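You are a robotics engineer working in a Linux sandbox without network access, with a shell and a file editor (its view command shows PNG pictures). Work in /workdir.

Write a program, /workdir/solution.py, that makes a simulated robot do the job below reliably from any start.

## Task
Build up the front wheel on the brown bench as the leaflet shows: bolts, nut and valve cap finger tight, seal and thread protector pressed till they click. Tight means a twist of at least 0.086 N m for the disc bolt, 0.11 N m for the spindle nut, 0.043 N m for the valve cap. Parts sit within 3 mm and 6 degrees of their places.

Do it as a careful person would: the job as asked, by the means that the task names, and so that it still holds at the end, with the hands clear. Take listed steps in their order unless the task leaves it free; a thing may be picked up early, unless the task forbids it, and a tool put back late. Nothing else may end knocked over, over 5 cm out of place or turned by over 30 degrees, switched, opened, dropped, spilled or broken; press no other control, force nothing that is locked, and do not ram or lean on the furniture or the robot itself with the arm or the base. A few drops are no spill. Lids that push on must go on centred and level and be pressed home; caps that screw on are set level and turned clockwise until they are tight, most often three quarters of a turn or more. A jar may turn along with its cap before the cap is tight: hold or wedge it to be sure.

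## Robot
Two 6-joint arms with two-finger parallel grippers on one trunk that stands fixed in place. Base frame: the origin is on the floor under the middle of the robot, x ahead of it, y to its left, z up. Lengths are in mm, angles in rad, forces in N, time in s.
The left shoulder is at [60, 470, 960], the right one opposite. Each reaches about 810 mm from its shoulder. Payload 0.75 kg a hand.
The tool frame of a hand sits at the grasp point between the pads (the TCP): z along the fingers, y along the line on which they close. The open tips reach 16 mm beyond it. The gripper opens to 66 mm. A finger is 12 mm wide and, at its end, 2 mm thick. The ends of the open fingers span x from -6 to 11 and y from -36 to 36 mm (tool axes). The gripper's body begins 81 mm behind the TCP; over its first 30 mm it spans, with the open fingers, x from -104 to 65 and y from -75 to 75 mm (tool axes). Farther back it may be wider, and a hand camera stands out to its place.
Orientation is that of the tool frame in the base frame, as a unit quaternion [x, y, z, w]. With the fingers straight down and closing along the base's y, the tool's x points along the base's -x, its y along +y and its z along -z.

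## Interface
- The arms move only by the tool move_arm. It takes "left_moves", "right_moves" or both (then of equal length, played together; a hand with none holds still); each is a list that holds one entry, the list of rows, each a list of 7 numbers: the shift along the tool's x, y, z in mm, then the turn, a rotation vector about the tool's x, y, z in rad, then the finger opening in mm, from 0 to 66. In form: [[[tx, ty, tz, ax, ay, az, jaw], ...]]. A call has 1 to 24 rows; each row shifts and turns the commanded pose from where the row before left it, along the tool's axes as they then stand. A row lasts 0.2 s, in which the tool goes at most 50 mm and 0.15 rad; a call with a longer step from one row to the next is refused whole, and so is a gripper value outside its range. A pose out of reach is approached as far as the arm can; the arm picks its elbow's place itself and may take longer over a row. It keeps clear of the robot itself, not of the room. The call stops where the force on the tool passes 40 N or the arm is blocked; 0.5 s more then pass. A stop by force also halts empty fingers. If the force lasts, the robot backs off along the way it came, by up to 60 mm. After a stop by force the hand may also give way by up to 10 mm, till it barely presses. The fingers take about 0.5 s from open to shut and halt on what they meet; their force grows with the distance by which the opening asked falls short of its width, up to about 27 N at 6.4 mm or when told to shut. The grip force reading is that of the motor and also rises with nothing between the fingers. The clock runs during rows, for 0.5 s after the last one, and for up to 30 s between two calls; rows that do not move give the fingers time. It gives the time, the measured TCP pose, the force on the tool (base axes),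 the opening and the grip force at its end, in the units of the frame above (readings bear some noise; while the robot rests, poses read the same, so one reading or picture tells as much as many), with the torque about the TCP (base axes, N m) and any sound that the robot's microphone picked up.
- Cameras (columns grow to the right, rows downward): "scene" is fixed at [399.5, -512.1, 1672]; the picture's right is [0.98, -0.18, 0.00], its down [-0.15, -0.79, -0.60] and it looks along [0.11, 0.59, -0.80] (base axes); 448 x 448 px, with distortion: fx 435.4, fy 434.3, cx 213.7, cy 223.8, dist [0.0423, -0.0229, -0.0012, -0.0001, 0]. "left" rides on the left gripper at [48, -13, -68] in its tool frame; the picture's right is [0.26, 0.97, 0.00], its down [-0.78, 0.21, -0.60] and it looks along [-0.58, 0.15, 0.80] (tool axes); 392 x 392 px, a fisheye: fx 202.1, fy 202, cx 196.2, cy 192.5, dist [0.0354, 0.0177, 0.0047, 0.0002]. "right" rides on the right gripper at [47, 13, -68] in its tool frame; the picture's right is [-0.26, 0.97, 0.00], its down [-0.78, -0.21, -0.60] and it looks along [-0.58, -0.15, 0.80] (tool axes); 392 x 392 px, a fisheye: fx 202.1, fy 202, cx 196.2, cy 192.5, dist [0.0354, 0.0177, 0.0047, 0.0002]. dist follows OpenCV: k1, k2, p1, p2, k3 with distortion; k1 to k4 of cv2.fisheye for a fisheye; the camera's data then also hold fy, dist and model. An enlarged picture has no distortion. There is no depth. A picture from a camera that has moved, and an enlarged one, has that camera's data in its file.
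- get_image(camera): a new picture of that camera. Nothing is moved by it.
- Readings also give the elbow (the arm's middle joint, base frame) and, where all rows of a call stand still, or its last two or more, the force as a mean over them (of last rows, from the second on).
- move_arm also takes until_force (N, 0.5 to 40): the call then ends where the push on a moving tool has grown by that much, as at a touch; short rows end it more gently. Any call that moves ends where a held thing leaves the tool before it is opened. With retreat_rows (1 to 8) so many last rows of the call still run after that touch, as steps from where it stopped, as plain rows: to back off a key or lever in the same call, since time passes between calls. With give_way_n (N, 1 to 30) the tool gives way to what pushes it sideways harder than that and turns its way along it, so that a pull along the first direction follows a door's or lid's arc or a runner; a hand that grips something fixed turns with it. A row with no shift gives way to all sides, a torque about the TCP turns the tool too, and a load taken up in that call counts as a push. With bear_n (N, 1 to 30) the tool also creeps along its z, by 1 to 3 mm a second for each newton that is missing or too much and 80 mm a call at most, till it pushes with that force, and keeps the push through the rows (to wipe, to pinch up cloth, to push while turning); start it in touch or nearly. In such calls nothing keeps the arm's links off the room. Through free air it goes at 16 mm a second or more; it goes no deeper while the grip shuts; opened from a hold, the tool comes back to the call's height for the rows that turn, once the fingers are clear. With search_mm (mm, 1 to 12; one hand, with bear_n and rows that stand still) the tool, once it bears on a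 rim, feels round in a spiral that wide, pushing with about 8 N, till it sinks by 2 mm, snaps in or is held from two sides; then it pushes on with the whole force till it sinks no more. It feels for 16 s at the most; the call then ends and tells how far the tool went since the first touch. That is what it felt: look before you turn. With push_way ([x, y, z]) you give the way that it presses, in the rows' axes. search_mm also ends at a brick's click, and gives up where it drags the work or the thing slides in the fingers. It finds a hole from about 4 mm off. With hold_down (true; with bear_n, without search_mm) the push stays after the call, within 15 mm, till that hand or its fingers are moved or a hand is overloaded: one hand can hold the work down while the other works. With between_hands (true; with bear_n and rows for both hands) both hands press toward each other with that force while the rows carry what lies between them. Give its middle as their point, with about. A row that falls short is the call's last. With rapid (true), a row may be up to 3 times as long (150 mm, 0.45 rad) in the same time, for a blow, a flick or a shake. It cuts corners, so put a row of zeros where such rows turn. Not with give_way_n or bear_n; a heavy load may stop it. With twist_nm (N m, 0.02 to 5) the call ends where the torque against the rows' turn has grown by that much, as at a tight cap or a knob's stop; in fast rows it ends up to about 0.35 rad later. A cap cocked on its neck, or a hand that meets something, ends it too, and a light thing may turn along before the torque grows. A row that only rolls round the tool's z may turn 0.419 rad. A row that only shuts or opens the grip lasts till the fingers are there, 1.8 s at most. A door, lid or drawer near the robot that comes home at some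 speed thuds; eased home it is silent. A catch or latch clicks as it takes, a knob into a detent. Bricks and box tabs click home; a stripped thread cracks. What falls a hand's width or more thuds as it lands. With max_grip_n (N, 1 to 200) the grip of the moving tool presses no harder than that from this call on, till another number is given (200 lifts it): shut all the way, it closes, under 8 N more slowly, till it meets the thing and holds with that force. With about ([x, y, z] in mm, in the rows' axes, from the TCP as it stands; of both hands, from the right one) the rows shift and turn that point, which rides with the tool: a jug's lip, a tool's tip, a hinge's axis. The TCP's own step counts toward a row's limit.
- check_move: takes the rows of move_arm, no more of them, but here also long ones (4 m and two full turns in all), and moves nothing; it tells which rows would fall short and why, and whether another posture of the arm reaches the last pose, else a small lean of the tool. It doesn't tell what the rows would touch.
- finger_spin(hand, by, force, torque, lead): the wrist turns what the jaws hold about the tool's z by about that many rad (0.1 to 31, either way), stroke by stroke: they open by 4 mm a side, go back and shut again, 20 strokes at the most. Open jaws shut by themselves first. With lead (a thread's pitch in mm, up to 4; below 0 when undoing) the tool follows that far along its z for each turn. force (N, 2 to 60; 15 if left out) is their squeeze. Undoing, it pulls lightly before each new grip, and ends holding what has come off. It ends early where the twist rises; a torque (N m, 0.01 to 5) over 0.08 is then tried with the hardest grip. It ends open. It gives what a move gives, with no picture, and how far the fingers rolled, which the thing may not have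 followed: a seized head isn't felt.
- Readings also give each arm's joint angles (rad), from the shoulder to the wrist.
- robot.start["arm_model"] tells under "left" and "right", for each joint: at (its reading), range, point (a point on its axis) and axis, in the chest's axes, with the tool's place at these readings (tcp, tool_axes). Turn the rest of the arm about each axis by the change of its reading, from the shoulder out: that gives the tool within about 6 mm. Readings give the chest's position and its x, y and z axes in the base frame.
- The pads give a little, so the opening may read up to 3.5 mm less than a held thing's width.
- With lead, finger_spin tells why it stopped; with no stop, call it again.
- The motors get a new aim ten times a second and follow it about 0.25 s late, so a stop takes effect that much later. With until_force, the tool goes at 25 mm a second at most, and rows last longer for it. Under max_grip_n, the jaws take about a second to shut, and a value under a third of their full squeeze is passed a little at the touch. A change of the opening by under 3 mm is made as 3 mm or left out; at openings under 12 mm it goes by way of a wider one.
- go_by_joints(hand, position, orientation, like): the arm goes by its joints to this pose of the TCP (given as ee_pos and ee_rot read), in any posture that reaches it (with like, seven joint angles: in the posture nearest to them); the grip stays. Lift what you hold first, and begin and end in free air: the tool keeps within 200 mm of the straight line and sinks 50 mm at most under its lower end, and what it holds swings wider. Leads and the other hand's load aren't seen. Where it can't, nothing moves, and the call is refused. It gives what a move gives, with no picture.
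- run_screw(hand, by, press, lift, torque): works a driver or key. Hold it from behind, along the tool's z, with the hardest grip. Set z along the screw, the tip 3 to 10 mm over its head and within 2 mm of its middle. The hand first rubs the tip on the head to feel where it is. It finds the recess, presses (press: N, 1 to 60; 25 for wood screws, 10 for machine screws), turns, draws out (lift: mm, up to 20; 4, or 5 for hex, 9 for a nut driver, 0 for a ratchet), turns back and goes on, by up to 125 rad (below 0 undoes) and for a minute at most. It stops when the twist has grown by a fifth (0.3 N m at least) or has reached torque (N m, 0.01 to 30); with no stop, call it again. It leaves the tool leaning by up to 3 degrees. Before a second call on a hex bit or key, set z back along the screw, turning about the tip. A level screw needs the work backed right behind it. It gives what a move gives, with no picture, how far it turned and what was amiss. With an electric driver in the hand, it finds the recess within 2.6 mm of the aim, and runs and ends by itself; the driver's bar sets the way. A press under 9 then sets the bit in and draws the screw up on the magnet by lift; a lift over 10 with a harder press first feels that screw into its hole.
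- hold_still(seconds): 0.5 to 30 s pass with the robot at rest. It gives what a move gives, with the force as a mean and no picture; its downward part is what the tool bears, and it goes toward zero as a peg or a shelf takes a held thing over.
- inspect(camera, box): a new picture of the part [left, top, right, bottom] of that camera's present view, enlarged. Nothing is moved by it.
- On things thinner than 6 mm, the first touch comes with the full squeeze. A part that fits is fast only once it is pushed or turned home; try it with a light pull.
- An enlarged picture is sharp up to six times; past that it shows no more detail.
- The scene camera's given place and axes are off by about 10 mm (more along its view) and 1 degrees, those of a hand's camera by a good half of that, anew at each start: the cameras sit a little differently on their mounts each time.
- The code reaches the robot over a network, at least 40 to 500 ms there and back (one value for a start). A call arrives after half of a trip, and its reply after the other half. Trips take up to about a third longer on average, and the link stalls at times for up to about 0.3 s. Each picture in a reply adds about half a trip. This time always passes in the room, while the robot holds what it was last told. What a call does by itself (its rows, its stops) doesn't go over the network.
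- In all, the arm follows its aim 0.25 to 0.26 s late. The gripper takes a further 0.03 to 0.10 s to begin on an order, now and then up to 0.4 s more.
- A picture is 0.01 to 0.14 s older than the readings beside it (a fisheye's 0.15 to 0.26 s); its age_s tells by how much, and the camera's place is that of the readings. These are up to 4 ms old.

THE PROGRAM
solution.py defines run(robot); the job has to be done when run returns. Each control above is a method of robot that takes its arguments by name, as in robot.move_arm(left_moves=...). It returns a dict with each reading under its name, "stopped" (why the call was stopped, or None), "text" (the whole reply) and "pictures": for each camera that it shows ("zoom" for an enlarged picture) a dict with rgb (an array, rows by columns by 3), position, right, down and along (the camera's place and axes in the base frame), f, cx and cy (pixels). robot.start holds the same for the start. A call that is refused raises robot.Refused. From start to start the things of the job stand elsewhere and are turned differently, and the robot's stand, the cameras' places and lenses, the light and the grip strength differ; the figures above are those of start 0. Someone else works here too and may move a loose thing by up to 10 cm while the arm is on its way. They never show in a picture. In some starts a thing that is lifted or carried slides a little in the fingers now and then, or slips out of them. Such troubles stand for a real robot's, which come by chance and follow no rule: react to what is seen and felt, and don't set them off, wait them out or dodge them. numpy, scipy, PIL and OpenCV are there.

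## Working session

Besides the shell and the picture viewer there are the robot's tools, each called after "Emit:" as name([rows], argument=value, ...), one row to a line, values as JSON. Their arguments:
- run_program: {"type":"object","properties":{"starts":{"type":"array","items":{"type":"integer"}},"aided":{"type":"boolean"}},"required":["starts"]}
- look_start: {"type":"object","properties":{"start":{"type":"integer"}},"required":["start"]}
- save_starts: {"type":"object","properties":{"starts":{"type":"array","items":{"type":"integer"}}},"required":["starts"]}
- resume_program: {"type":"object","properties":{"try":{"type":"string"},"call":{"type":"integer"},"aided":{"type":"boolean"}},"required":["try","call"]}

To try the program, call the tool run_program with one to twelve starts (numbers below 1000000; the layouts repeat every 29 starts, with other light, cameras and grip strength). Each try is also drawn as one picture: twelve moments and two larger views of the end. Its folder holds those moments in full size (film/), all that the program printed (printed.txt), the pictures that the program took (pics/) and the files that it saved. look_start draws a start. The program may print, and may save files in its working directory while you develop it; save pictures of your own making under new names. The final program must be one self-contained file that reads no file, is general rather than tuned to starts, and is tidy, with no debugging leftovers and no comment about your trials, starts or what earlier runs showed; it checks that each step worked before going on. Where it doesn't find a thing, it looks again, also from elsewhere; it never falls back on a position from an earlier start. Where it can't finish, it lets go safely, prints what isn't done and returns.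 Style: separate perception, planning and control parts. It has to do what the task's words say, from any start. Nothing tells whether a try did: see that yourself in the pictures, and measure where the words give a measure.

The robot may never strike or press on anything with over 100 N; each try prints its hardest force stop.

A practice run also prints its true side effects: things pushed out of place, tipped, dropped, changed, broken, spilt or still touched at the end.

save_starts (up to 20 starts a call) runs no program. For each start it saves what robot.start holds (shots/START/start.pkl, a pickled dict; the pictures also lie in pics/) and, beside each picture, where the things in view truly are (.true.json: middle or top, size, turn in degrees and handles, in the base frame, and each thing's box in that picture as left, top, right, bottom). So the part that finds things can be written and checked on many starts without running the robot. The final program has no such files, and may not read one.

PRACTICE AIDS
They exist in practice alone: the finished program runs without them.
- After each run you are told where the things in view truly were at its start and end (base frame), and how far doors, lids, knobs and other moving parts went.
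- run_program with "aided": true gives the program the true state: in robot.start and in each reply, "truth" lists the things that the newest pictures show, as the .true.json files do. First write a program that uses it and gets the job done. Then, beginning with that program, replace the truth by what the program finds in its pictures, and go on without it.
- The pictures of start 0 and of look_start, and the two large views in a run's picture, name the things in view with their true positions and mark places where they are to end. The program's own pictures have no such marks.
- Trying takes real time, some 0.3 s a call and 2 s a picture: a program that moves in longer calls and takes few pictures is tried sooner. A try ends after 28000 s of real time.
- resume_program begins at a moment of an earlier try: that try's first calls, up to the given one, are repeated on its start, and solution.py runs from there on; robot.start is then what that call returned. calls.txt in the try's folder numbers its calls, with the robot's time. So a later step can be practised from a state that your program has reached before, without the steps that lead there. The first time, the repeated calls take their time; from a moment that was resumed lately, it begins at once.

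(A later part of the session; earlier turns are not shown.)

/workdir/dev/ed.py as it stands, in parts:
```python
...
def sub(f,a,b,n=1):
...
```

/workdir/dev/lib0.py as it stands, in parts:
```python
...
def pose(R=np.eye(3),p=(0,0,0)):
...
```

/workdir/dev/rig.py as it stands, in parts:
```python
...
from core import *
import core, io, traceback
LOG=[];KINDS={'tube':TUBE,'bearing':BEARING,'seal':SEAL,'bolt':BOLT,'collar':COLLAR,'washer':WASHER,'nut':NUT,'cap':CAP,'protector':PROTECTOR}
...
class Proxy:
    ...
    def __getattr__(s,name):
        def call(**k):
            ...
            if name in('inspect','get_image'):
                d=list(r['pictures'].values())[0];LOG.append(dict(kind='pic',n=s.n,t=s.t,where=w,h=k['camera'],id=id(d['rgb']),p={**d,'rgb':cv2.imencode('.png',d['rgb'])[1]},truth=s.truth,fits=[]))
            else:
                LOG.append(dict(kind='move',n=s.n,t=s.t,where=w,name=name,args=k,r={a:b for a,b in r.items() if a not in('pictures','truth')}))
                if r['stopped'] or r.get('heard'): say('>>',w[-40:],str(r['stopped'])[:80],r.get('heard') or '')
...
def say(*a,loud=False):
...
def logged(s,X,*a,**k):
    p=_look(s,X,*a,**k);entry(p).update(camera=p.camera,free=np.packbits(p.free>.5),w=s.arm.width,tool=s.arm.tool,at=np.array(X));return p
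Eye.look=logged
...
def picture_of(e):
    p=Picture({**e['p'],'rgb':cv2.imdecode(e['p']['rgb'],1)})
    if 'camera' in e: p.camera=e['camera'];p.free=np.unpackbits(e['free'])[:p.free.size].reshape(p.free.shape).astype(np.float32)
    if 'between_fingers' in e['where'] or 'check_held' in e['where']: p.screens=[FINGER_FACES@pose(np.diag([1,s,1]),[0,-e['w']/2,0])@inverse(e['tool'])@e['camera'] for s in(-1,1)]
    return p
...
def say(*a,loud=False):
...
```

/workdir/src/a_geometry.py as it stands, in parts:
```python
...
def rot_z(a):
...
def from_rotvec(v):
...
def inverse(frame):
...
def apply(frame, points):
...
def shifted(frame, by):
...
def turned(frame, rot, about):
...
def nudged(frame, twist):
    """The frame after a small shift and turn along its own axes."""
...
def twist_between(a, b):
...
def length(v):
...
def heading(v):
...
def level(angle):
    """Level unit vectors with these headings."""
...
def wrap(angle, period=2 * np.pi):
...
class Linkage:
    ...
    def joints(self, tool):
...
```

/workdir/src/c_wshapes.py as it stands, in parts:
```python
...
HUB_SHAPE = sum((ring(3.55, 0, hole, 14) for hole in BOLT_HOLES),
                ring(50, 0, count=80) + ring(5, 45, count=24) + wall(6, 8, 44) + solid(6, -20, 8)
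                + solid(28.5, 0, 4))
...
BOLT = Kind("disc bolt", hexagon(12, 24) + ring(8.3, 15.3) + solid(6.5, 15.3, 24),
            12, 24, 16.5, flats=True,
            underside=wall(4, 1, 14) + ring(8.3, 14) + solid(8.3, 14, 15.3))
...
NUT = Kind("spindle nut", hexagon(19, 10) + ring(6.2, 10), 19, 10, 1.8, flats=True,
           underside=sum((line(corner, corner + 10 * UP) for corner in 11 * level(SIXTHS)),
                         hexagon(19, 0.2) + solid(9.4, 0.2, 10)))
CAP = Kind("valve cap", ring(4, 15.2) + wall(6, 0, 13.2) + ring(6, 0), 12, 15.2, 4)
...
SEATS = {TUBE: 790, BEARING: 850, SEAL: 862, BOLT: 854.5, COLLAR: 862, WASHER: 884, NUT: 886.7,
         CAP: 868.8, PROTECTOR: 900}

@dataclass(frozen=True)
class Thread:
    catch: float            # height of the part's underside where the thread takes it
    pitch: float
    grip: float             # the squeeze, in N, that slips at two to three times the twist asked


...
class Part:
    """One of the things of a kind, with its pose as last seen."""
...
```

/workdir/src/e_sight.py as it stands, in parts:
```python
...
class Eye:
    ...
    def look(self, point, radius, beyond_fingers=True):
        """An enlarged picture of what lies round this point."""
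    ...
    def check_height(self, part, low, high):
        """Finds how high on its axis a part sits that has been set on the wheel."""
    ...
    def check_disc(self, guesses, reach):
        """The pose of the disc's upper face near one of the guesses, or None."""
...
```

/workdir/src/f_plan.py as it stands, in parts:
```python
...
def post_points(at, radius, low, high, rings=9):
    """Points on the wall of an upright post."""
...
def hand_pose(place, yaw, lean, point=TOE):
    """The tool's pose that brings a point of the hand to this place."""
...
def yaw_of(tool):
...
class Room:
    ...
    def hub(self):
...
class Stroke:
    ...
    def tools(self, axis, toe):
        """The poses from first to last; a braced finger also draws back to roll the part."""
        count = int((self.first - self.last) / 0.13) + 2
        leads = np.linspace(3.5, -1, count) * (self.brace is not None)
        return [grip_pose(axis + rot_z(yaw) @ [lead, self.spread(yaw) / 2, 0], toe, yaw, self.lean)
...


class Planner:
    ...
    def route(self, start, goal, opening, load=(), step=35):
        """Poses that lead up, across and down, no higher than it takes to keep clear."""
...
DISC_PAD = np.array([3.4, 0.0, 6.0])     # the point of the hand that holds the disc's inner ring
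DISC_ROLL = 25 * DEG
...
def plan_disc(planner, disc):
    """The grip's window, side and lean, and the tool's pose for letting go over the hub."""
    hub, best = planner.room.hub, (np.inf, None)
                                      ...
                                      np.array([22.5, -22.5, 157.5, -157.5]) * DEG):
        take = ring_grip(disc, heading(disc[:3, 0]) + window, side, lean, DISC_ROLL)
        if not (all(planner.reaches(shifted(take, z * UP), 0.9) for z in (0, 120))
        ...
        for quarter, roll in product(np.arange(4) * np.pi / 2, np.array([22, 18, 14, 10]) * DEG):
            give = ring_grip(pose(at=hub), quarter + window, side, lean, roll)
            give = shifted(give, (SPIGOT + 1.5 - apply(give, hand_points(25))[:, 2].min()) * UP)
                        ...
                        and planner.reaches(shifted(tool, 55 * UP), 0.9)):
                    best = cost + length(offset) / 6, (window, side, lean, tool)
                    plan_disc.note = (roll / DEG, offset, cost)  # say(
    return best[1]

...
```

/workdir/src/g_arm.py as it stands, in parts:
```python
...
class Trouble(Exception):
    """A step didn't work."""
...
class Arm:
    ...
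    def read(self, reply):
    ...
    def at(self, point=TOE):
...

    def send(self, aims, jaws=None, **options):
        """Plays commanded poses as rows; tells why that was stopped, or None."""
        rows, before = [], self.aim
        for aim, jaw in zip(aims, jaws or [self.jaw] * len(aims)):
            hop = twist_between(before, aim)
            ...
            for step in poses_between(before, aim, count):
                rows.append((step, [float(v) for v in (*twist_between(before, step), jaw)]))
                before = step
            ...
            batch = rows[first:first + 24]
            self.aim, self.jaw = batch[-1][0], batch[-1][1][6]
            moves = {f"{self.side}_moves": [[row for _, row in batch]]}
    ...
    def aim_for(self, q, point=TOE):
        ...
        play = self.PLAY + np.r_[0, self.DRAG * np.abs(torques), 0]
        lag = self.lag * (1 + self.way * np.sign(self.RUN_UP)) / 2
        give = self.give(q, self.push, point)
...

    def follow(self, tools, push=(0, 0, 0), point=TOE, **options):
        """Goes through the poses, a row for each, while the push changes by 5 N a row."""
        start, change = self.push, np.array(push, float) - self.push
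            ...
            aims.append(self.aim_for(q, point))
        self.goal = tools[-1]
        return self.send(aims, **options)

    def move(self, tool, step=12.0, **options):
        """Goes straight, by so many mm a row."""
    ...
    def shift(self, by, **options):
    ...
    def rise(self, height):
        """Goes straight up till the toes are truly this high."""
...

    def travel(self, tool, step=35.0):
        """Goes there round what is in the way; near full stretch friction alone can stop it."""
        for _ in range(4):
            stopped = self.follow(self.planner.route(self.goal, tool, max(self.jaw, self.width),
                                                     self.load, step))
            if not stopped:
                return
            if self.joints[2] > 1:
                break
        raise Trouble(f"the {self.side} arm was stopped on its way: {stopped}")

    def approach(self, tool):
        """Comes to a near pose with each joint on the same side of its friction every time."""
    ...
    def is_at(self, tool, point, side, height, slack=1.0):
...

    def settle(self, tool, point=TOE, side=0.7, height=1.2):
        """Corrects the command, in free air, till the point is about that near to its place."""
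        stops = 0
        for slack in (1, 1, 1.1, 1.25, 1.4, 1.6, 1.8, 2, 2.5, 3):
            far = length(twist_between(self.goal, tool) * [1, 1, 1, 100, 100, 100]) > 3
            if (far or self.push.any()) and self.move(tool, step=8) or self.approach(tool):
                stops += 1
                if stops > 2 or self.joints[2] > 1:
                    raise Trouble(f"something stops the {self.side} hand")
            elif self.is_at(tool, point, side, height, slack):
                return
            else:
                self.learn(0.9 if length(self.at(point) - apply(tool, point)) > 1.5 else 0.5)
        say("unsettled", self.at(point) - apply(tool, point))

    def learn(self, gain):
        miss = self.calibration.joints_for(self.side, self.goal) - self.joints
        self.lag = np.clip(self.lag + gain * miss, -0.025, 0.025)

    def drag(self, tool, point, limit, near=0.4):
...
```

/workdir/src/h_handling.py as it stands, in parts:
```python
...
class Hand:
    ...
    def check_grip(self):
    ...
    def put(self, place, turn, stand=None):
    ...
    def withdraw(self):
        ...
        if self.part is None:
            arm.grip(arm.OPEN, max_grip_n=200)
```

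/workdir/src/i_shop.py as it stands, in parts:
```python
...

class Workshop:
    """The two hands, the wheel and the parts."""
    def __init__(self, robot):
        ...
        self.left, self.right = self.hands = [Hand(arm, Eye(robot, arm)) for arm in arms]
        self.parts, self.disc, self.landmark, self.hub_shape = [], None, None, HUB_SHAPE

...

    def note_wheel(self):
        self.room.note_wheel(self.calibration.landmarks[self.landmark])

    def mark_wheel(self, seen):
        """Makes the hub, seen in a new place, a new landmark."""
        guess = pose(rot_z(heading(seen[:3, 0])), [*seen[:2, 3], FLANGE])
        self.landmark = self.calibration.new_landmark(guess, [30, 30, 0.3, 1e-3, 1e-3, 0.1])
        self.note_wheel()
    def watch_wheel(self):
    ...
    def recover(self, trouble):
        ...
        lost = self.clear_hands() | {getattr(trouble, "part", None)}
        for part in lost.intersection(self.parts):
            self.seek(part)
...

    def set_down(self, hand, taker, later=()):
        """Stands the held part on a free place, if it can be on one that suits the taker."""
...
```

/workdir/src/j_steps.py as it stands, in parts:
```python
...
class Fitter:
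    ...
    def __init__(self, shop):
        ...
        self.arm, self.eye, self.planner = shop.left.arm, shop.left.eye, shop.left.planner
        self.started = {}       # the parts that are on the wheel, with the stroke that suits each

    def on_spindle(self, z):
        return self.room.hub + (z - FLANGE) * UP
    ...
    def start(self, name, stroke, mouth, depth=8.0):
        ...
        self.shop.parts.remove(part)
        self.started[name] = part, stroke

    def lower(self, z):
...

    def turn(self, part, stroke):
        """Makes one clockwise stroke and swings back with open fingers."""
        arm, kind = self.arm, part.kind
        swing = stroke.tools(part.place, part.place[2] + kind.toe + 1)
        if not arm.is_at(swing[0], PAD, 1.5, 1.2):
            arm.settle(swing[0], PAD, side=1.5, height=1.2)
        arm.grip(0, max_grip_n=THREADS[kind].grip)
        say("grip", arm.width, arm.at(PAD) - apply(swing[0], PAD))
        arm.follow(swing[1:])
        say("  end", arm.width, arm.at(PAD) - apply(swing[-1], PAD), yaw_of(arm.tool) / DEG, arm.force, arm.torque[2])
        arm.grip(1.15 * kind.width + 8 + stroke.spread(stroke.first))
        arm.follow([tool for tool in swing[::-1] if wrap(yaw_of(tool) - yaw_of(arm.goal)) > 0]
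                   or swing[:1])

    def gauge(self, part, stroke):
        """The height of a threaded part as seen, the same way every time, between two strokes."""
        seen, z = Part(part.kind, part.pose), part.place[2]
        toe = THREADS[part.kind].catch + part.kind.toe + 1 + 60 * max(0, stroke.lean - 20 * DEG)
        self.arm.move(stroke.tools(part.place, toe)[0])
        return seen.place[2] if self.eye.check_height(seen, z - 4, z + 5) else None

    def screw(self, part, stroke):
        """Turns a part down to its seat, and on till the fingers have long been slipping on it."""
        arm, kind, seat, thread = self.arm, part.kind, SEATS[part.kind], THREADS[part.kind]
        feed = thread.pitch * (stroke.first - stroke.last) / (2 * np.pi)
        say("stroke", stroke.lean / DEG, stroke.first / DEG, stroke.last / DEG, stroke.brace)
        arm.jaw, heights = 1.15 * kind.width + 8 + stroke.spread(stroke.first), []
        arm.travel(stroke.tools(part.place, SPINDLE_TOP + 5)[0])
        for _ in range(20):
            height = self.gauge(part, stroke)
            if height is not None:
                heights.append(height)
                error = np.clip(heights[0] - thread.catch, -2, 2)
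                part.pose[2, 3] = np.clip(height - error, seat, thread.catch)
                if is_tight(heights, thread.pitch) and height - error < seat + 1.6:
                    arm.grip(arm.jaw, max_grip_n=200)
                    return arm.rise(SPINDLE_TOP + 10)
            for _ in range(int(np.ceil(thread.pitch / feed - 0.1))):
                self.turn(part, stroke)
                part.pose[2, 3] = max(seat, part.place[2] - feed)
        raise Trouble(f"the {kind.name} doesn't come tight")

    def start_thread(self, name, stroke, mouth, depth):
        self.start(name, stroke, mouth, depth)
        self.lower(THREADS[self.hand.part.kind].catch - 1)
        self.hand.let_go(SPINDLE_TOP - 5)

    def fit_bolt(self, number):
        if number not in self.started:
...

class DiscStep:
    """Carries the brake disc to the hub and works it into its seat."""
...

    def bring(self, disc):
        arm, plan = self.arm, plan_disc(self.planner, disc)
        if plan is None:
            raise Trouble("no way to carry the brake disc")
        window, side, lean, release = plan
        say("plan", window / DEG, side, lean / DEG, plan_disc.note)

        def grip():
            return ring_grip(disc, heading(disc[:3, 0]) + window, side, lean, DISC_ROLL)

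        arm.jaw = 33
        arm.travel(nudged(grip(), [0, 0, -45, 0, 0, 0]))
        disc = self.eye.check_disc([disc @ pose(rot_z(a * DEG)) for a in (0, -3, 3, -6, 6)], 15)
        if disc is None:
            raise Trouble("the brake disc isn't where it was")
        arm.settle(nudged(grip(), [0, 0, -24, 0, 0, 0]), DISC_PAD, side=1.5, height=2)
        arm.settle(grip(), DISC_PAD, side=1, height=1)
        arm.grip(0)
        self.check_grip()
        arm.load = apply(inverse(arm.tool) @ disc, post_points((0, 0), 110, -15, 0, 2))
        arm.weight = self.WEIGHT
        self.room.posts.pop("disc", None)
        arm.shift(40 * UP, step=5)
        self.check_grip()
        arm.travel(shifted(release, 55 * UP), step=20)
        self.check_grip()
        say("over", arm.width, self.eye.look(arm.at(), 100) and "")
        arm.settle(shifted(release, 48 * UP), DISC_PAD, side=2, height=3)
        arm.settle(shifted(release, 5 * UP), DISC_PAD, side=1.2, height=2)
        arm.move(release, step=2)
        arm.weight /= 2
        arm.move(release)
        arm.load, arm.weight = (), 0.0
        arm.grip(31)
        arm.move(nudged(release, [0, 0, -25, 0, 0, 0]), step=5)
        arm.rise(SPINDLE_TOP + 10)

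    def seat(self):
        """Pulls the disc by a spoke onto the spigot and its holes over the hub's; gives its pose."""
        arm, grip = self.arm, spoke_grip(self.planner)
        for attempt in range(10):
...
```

```bash
cd /workdir/dev && python3 - <<'EOF'
from ed import *
s=open('rig.py').read().replace("cv2.imencode('.png',d['rgb'])[1]","cv2.imencode('.jpg',d['rgb'],[cv2.IMWRITE_JPEG_QUALITY,92])[1]").replace("r={a:b for a,b in r.items() if a not in('pictures','truth')}","r={a:b for a,b in r.items() if a not in('pictures','truth','text')}").replace("free=np.packbits(p.free>.5)","free=zlib.compress(np.packbits(p.free>.5).tobytes())").replace("np.unpackbits(e['free'])","np.unpackbits(np.frombuffer(zlib.decompress(e['free']),np.uint8) if isinstance(e['free'],bytes) else e['free'])").replace('import core, io,','import core, zlib, io,')
open('rig.py','w').write(s)
# ---- threads
s=open('/workdir/src/c_wshapes.py').read()
a=s.index('    grip: float  ');b=s.index('@dataclass(frozen=True)\nclass Signs')
s=s[:a]+'''    toe: float              # height on the part at which the fingers end when they turn it
    pinch: float            # opening asked: the fingers slip at two to three times the twist needed


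THREADS = {BOLT: Thread(862, 1.25, 15.8, 4), NUT: Thread(894, 1.25, 2.8, 15),
           CAP: Thread(871, 0.8, 4.5, 7)}


'''+s[b:]
open('/workdir/src/c_wshapes.py','w').write(s)
sub('f_plan.py','np.linspace(3.5, -1, count)','np.linspace(2, -2, count)')
sub('f_plan.py','count = int((self.first - self.last) / 0.13) + 2','count = int((self.first - self.last) / 0.138) + 2')
put('f_plan.py','''
def ring_grip(window, side, lean, roll):
    """One finger in the disc's middle and one in a window; the roll keeps the disc from sagging."""
    place = 41.2 * level(window) - DISC_THICKNESS / 2 * UP
    tool = hand_pose(place, window + side * np.pi / 2, lean, DISC_PAD)
    return turned(tool, from_rotvec(-roll * level(window + np.pi / 2)), place)
''')
sub('f_plan.py','''    """The grip's window, side and lean, and the tool's pose for letting go over the hub."""''','''    """The tool's pose in the disc's frame for taking it, and its pose for letting go on the hub."""''')
sub('f_plan.py','take = ring_grip(disc, heading(disc[:3, 0]) + window, side, lean, DISC_ROLL)','grip = ring_grip(window, side, lean, DISC_ROLL)\n        take = disc @ grip')
sub('f_plan.py','give = ring_grip(pose(at=hub), quarter + window, side, lean, roll)','give = shifted(ring_grip(quarter + window, side, lean, roll), hub)')
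sub('f_plan.py','(window, side, lean, tool)','(grip, tool)')
sub('f_plan.py','plan_disc.note = (roll / DEG, offset, cost)','plan_disc.note = (round(window / DEG), side, round(lean / DEG), round(roll / DEG), offset)')
# ---- arm
sub('g_arm.py','def follow(self, tools, push=(0, 0, 0), point=TOE, **options):\n        """Goes through the poses, a row for each, while the push changes by 5 N a row."""','def follow(self, tools, push=(0, 0, 0), point=TOE, opening=None, **options):\n        """Takes any new opening and goes through the poses, while the push changes by 5 N a row."""')
sub('g_arm.py','''        self.goal = tools[-1]
        return self.send(aims, **options)''','''        if opening is not None:
            self.jaw, aims = opening, [self.aim] + aims
        self.goal = tools[-1]
        return self.send(aims, **options)''')
sub('g_arm.py','def send(self, aims, jaws=None, **options):','def send(self, aims, **options):')
sub('g_arm.py','for aim, jaw in zip(aims, jaws or [self.jaw] * len(aims)):','for aim in aims:')
sub('g_arm.py','(*twist_between(before, step), jaw)','(*twist_between(before, step), self.jaw)')
sub('g_arm.py','self.aim, self.jaw = batch[-1][0], batch[-1][1][6]','self.aim = batch[-1][0]')
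put('g_arm.py','''
    def grip(self, opening):
        self.jaw = np.clip(opening, 0, self.OPEN)
        self.send([self.aim])
        return self.width
''',cls='Arm')
put('g_arm.py','''
    def bear_with(self, stopped, count):
        """Near full stretch the joints' friction alone may pass for a force and stop the arm."""
        if count > 3 or self.joints[2] > 1.15 or "force" not in stopped:
            raise Trouble(f"the {self.side} arm was {stopped}")
''',after='rise',cls='Arm')
put('g_arm.py','''
    def travel(self, tool, step=35.0):
        """Goes there round what is in the way."""
        self.lag /= 2
        for count in range(1, 9):
            stopped = self.follow(self.planner.route(self.goal, tool, max(self.jaw, self.width),
                                                     self.load, step))
            if not stopped:
                return
            self.bear_with(stopped, count)
''',cls='Arm')
put('g_arm.py','''
    def settle(self, tool, point=TOE, side=0.7, height=1.2):
        """Corrects the command, in free air, till the point is about that near to its place."""
        stops, lag = 0, self.lag
        for slack in (1, 1, 1.1, 1.25, 1.4, 1.6, 1.8, 2, 2.5, 3):
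            far = length(twist_between(self.goal, tool) * [1, 1, 1, 100, 100, 100]) > 3
            stopped = (far or self.weight or self.push.any()) and self.move(tool, step=8)
            if not (stopped or self.weight or side > 1.3 and self.is_at(tool, point, side, height)):
                stopped = self.approach(tool)
            if stopped:
                stops += 1
                self.bear_with(stopped, stops)
            elif self.is_at(tool, point, side, height, slack):
                return
            else:
                self.learn(0.9 if length(self.at(point) - apply(tool, point)) > 1.5 else 0.5)
        say("unsettled", self.at(point) - apply(tool, point))
        self.lag = lag
''',cls='Arm')
sub('g_arm.py','self.lag /= 2','self.lag = 0.7 * self.lag')
sub('g_arm.py','lag = self.lag * (1 + self.way * np.sign(self.RUN_UP)) / 2','lag = self.lag * (1 if self.weight else (1 + self.way * np.sign(self.RUN_UP)) / 2)')
sub('h_handling.py','arm.grip(arm.OPEN, max_grip_n=200)','arm.grip(arm.OPEN)')
# ---- shop
put('i_shop.py','''
    def note_wheel(self):
        wheel = self.calibration.landmarks[self.landmark]
        for part in self.mounted:
            part.pose = pose(at=apply(wheel @ inverse(self.room.wheel), part.place))
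        self.room.note_wheel(wheel)
''',cls='Workshop')
sub('i_shop.py','self.parts, self.disc, self.landmark, self.hub_shape = [], None, None, HUB_SHAPE','self.parts, self.mounted, self.disc = [], [], None\n        self.landmark, self.hub_shape = None, HUB_SHAPE')
sub('i_shop.py','''        for part in lost.intersection(self.parts):''','''        if self.mounted:
            self.watch_wheel()
        for part in lost.intersection(self.parts):''')
f='j_steps.py'
sub(f,'        self.started[name] = part, stroke\n','        self.shop.mounted.append(part)\n        self.started[name] = part, stroke\n')
sub(f,'''suits each
''','''suits each
        self.errors = {}        # by how much each threaded part is seen too high
''')
put(f,'''
    def turn(self, part, stroke):
        """Makes one clockwise stroke and swings back; tells whether the fingers had the part."""
        arm, kind, thread = self.arm, part.kind, THREADS[part.kind]
        swing, spread = stroke.tools(part.place, part.place[2] + thread.toe), stroke.spread(stroke.first)
        if not arm.is_at(swing[0], PAD, 1.6, 1.2):
            arm.settle(swing[0], PAD, side=1.6, height=1.2)
        opening = arm.jaw
        if not -4.5 < arm.grip(thread.pinch + spread) - kind.width - spread < 5.5:
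            say("missed", arm.width, arm.at(PAD) - apply(swing[0], PAD))
            arm.grip(opening)
            return False
        say("grip", arm.width, arm.at(PAD) - apply(swing[0], PAD))
        arm.jaw = thread.pinch
        stopped = arm.follow(swing[1:], **({} if stroke.brace is None else {"twist_nm": 2}))
        say("  end", arm.width, arm.at(PAD) - apply(swing[-1], PAD), yaw_of(arm.tool) / DEG, arm.force, arm.torque[2])
        back = [tool for tool in swing[::-1] if wrap(yaw_of(tool) - yaw_of(arm.goal)) > 0.02]
        arm.follow(back or swing[:1], opening=opening)
        return not stopped
''',cls='Fitter')
put(f,'''
    def gauge(self, part, stroke):
        """The height of a threaded part, seen the same way every time, or None."""
        seen, z, thread = Part(part.kind, part.pose), part.place[2], THREADS[part.kind]
        toe = thread.catch + thread.toe + 2 + 60 * max(0, stroke.lean - 20 * DEG)
        self.arm.move(stroke.tools(part.place, toe)[0])
        return seen.place[2] if self.eye.check_height(seen, z - 4, z + 5) else None
''',cls='Fitter')
put(f,'''
    def screw(self, part, stroke):
        """Turns a part down to its seat, and on till the fingers have long been slipping on it."""
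        arm, kind, seat, thread = self.arm, part.kind, SEATS[part.kind], THREADS[part.kind]
        feed, heights, misses = thread.pitch * (stroke.first - stroke.last) / (2 * np.pi), [], 0
        say("stroke", stroke.lean / DEG, stroke.first / DEG, stroke.last / DEG, stroke.brace)
        arm.jaw = 1.15 * kind.width + 8 + stroke.spread(stroke.first)
        arm.travel(stroke.tools(part.place, SPINDLE_TOP + 5)[0])
        while len(heights) < 16 and misses < 4:
            height = self.gauge(part, stroke)
            if height is None:
                misses += 2
            else:
                heights.append(height)
                error = self.errors.setdefault(part, np.clip(height - thread.catch, -2, 2))
                part.pose[2, 3] = np.clip(height - error / 2, seat, thread.catch)
                if is_tight(heights, thread.pitch) and height - error < seat + 1.6:
                    return arm.rise(SPINDLE_TOP + 10)
            strokes = np.ceil(thread.pitch / feed - 0.1)
            while strokes and misses < 4:
                if self.turn(part, stroke):
                    strokes, misses = strokes - 1, max(0, misses - 0.2)
                    part.pose[2, 3] = max(seat, part.place[2] - feed)
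                else:
                    misses += 1
        raise Trouble(f"the {kind.name} doesn't come tight")
''',cls='Fitter')
put(f,'''
    def bring(self, disc):
        arm, plan = self.arm, plan_disc(self.planner, disc)
        if plan is None:
            raise Trouble("no way to carry the brake disc")
        grip, release = plan
        say("plan", plan_disc.note)
        arm.jaw = 33
        arm.travel(nudged(disc @ grip, [0, 0, -45, 0, 0, 0]))
        disc = self.eye.check_disc([disc @ pose(rot_z(a * DEG)) for a in (0, -3, 3, -6, 6)], 15)
        if disc is None:
            raise Trouble("the brake disc isn't where it was")
        arm.settle(nudged(disc @ grip, [0, 0, -24, 0, 0, 0]), DISC_PAD, side=1.5, height=2)
        arm.settle(disc @ grip, DISC_PAD, side=1, height=1)
        arm.grip(0)
        self.check_grip()
        arm.load = apply(inverse(arm.tool) @ disc, post_points((0, 0), 110, -15, 0, 2))
        arm.weight = self.WEIGHT
        self.room.posts.pop("disc", None)
        try:
            arm.shift(40 * UP, step=5)
            self.set_down(release)
        except Trouble:
            self.check_grip()
            arm.rise(SPINDLE_TOP + 20)
            self.set_down(disc @ grip)
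            raise

    def set_down(self, tool):
        arm = self.arm
        self.check_grip()
        arm.travel(shifted(tool, 55 * UP), step=20)
        self.check_grip()
        say("over", arm.width, arm.at(DISC_PAD) - apply(arm.goal, DISC_PAD), self.eye.look(arm.at(), 100) and "")
        arm.settle(shifted(tool, 48 * UP), DISC_PAD, side=2.2, height=3)
        arm.settle(shifted(tool, 6 * UP), DISC_PAD, side=2, height=2)
        arm.move(tool, step=2)
        arm.weight /= 2
        arm.move(tool)
        say("down", arm.width, arm.at(DISC_PAD) - apply(tool, DISC_PAD))
        arm.load, arm.weight = (), 0.0
        arm.grip(31)
        arm.move(nudged(tool, [0, 0, -25, 0, 0, 0]), step=5)
        arm.rise(SPINDLE_TOP + 10)
'''.replace('def set_down','def XX'),cls='DiscStep')
sub(f,'def XX','def set_down')
EOF
sed -i "s/^    if shop.stage=='brought'.*/    shop.mounted=getattr(shop,'mounted',[])/" main.py; cp main.py ../solution.py; echo 7 > maxtrouble; echo 99 > upto
python3 -m pyflakes --version; cat ../src/*.py > /tmp/all.py; python3 -m py_compile /tmp/all.py; grep -n "jaws\|max_grip\|\.leave\|threaded\b" /tmp/all.py; grep -c "def set_down" /tmp/all.py; free -m | head -2
```

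```text
2047:        self.errors = {}        # by how much each threaded part is seen too high
2232:        """The height of a threaded part, seen the same way every time, or None."""
2
               total        used        free      shared  buff/cache   available
Mem:            3984         345        3581          13         279        3639
python3.13: No module named pyflakes
```

```bash
cd /workdir; ls; wc -l src/*.py; cat dev/upto dev/maxtrouble; diff solution.py dev/main.py && echo same; cat dev/main.py; df -h /workdir | tail -1
```

```text
Run 059_start11 (new j_steps/k_main, dev/main.py uses dev/upto + dev/maxtrouble): disc cp@764; braced strokes turn bolt 60deg each, but wheel got dragged 80mm (see log 893-1051)
dev
mont.py
pics
runs
shots
solution.py
src
start0
   158 src/a_geometry.py
    20 src/b_parts.py
   303 src/c_vision.py
   114 src/c_wshapes.py
   123 src/d_calib.py
   234 src/e_sight.py
   476 src/f_plan.py
   221 src/g_arm.py
   161 src/h_handling.py
   225 src/i_shop.py
   375 src/j_steps.py
    49 src/k_main.py
  2459 total
99
7
same
import sys; sys.path.insert(0,'/workdir/dev')
from rig import *
OLD={'bearings':0,'survey':1,'tube':2,'bearing':3,'seal':4,'brought':4,'disc':5}
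@guarded
def run(robot):
    shop=auto(robot);S=leaflet(shop)
    shop.mounted=getattr(shop,'mounted',[])
    k=-1 if shop.stage is None else OLD.get(shop.stage,shop.stage)
    for i,(n,f) in list(enumerate(S))[k+1:int(open("/workdir/dev/upto").read())+1]:
        t=carry_out(shop,f)
        if t: raise t
        checkpoint(shop,i)
    shop.clear_hands();[h.park() for h in shop.hands];print('ALL DONE')
/dev/vda        252G  3.2G   78G   4% /
```

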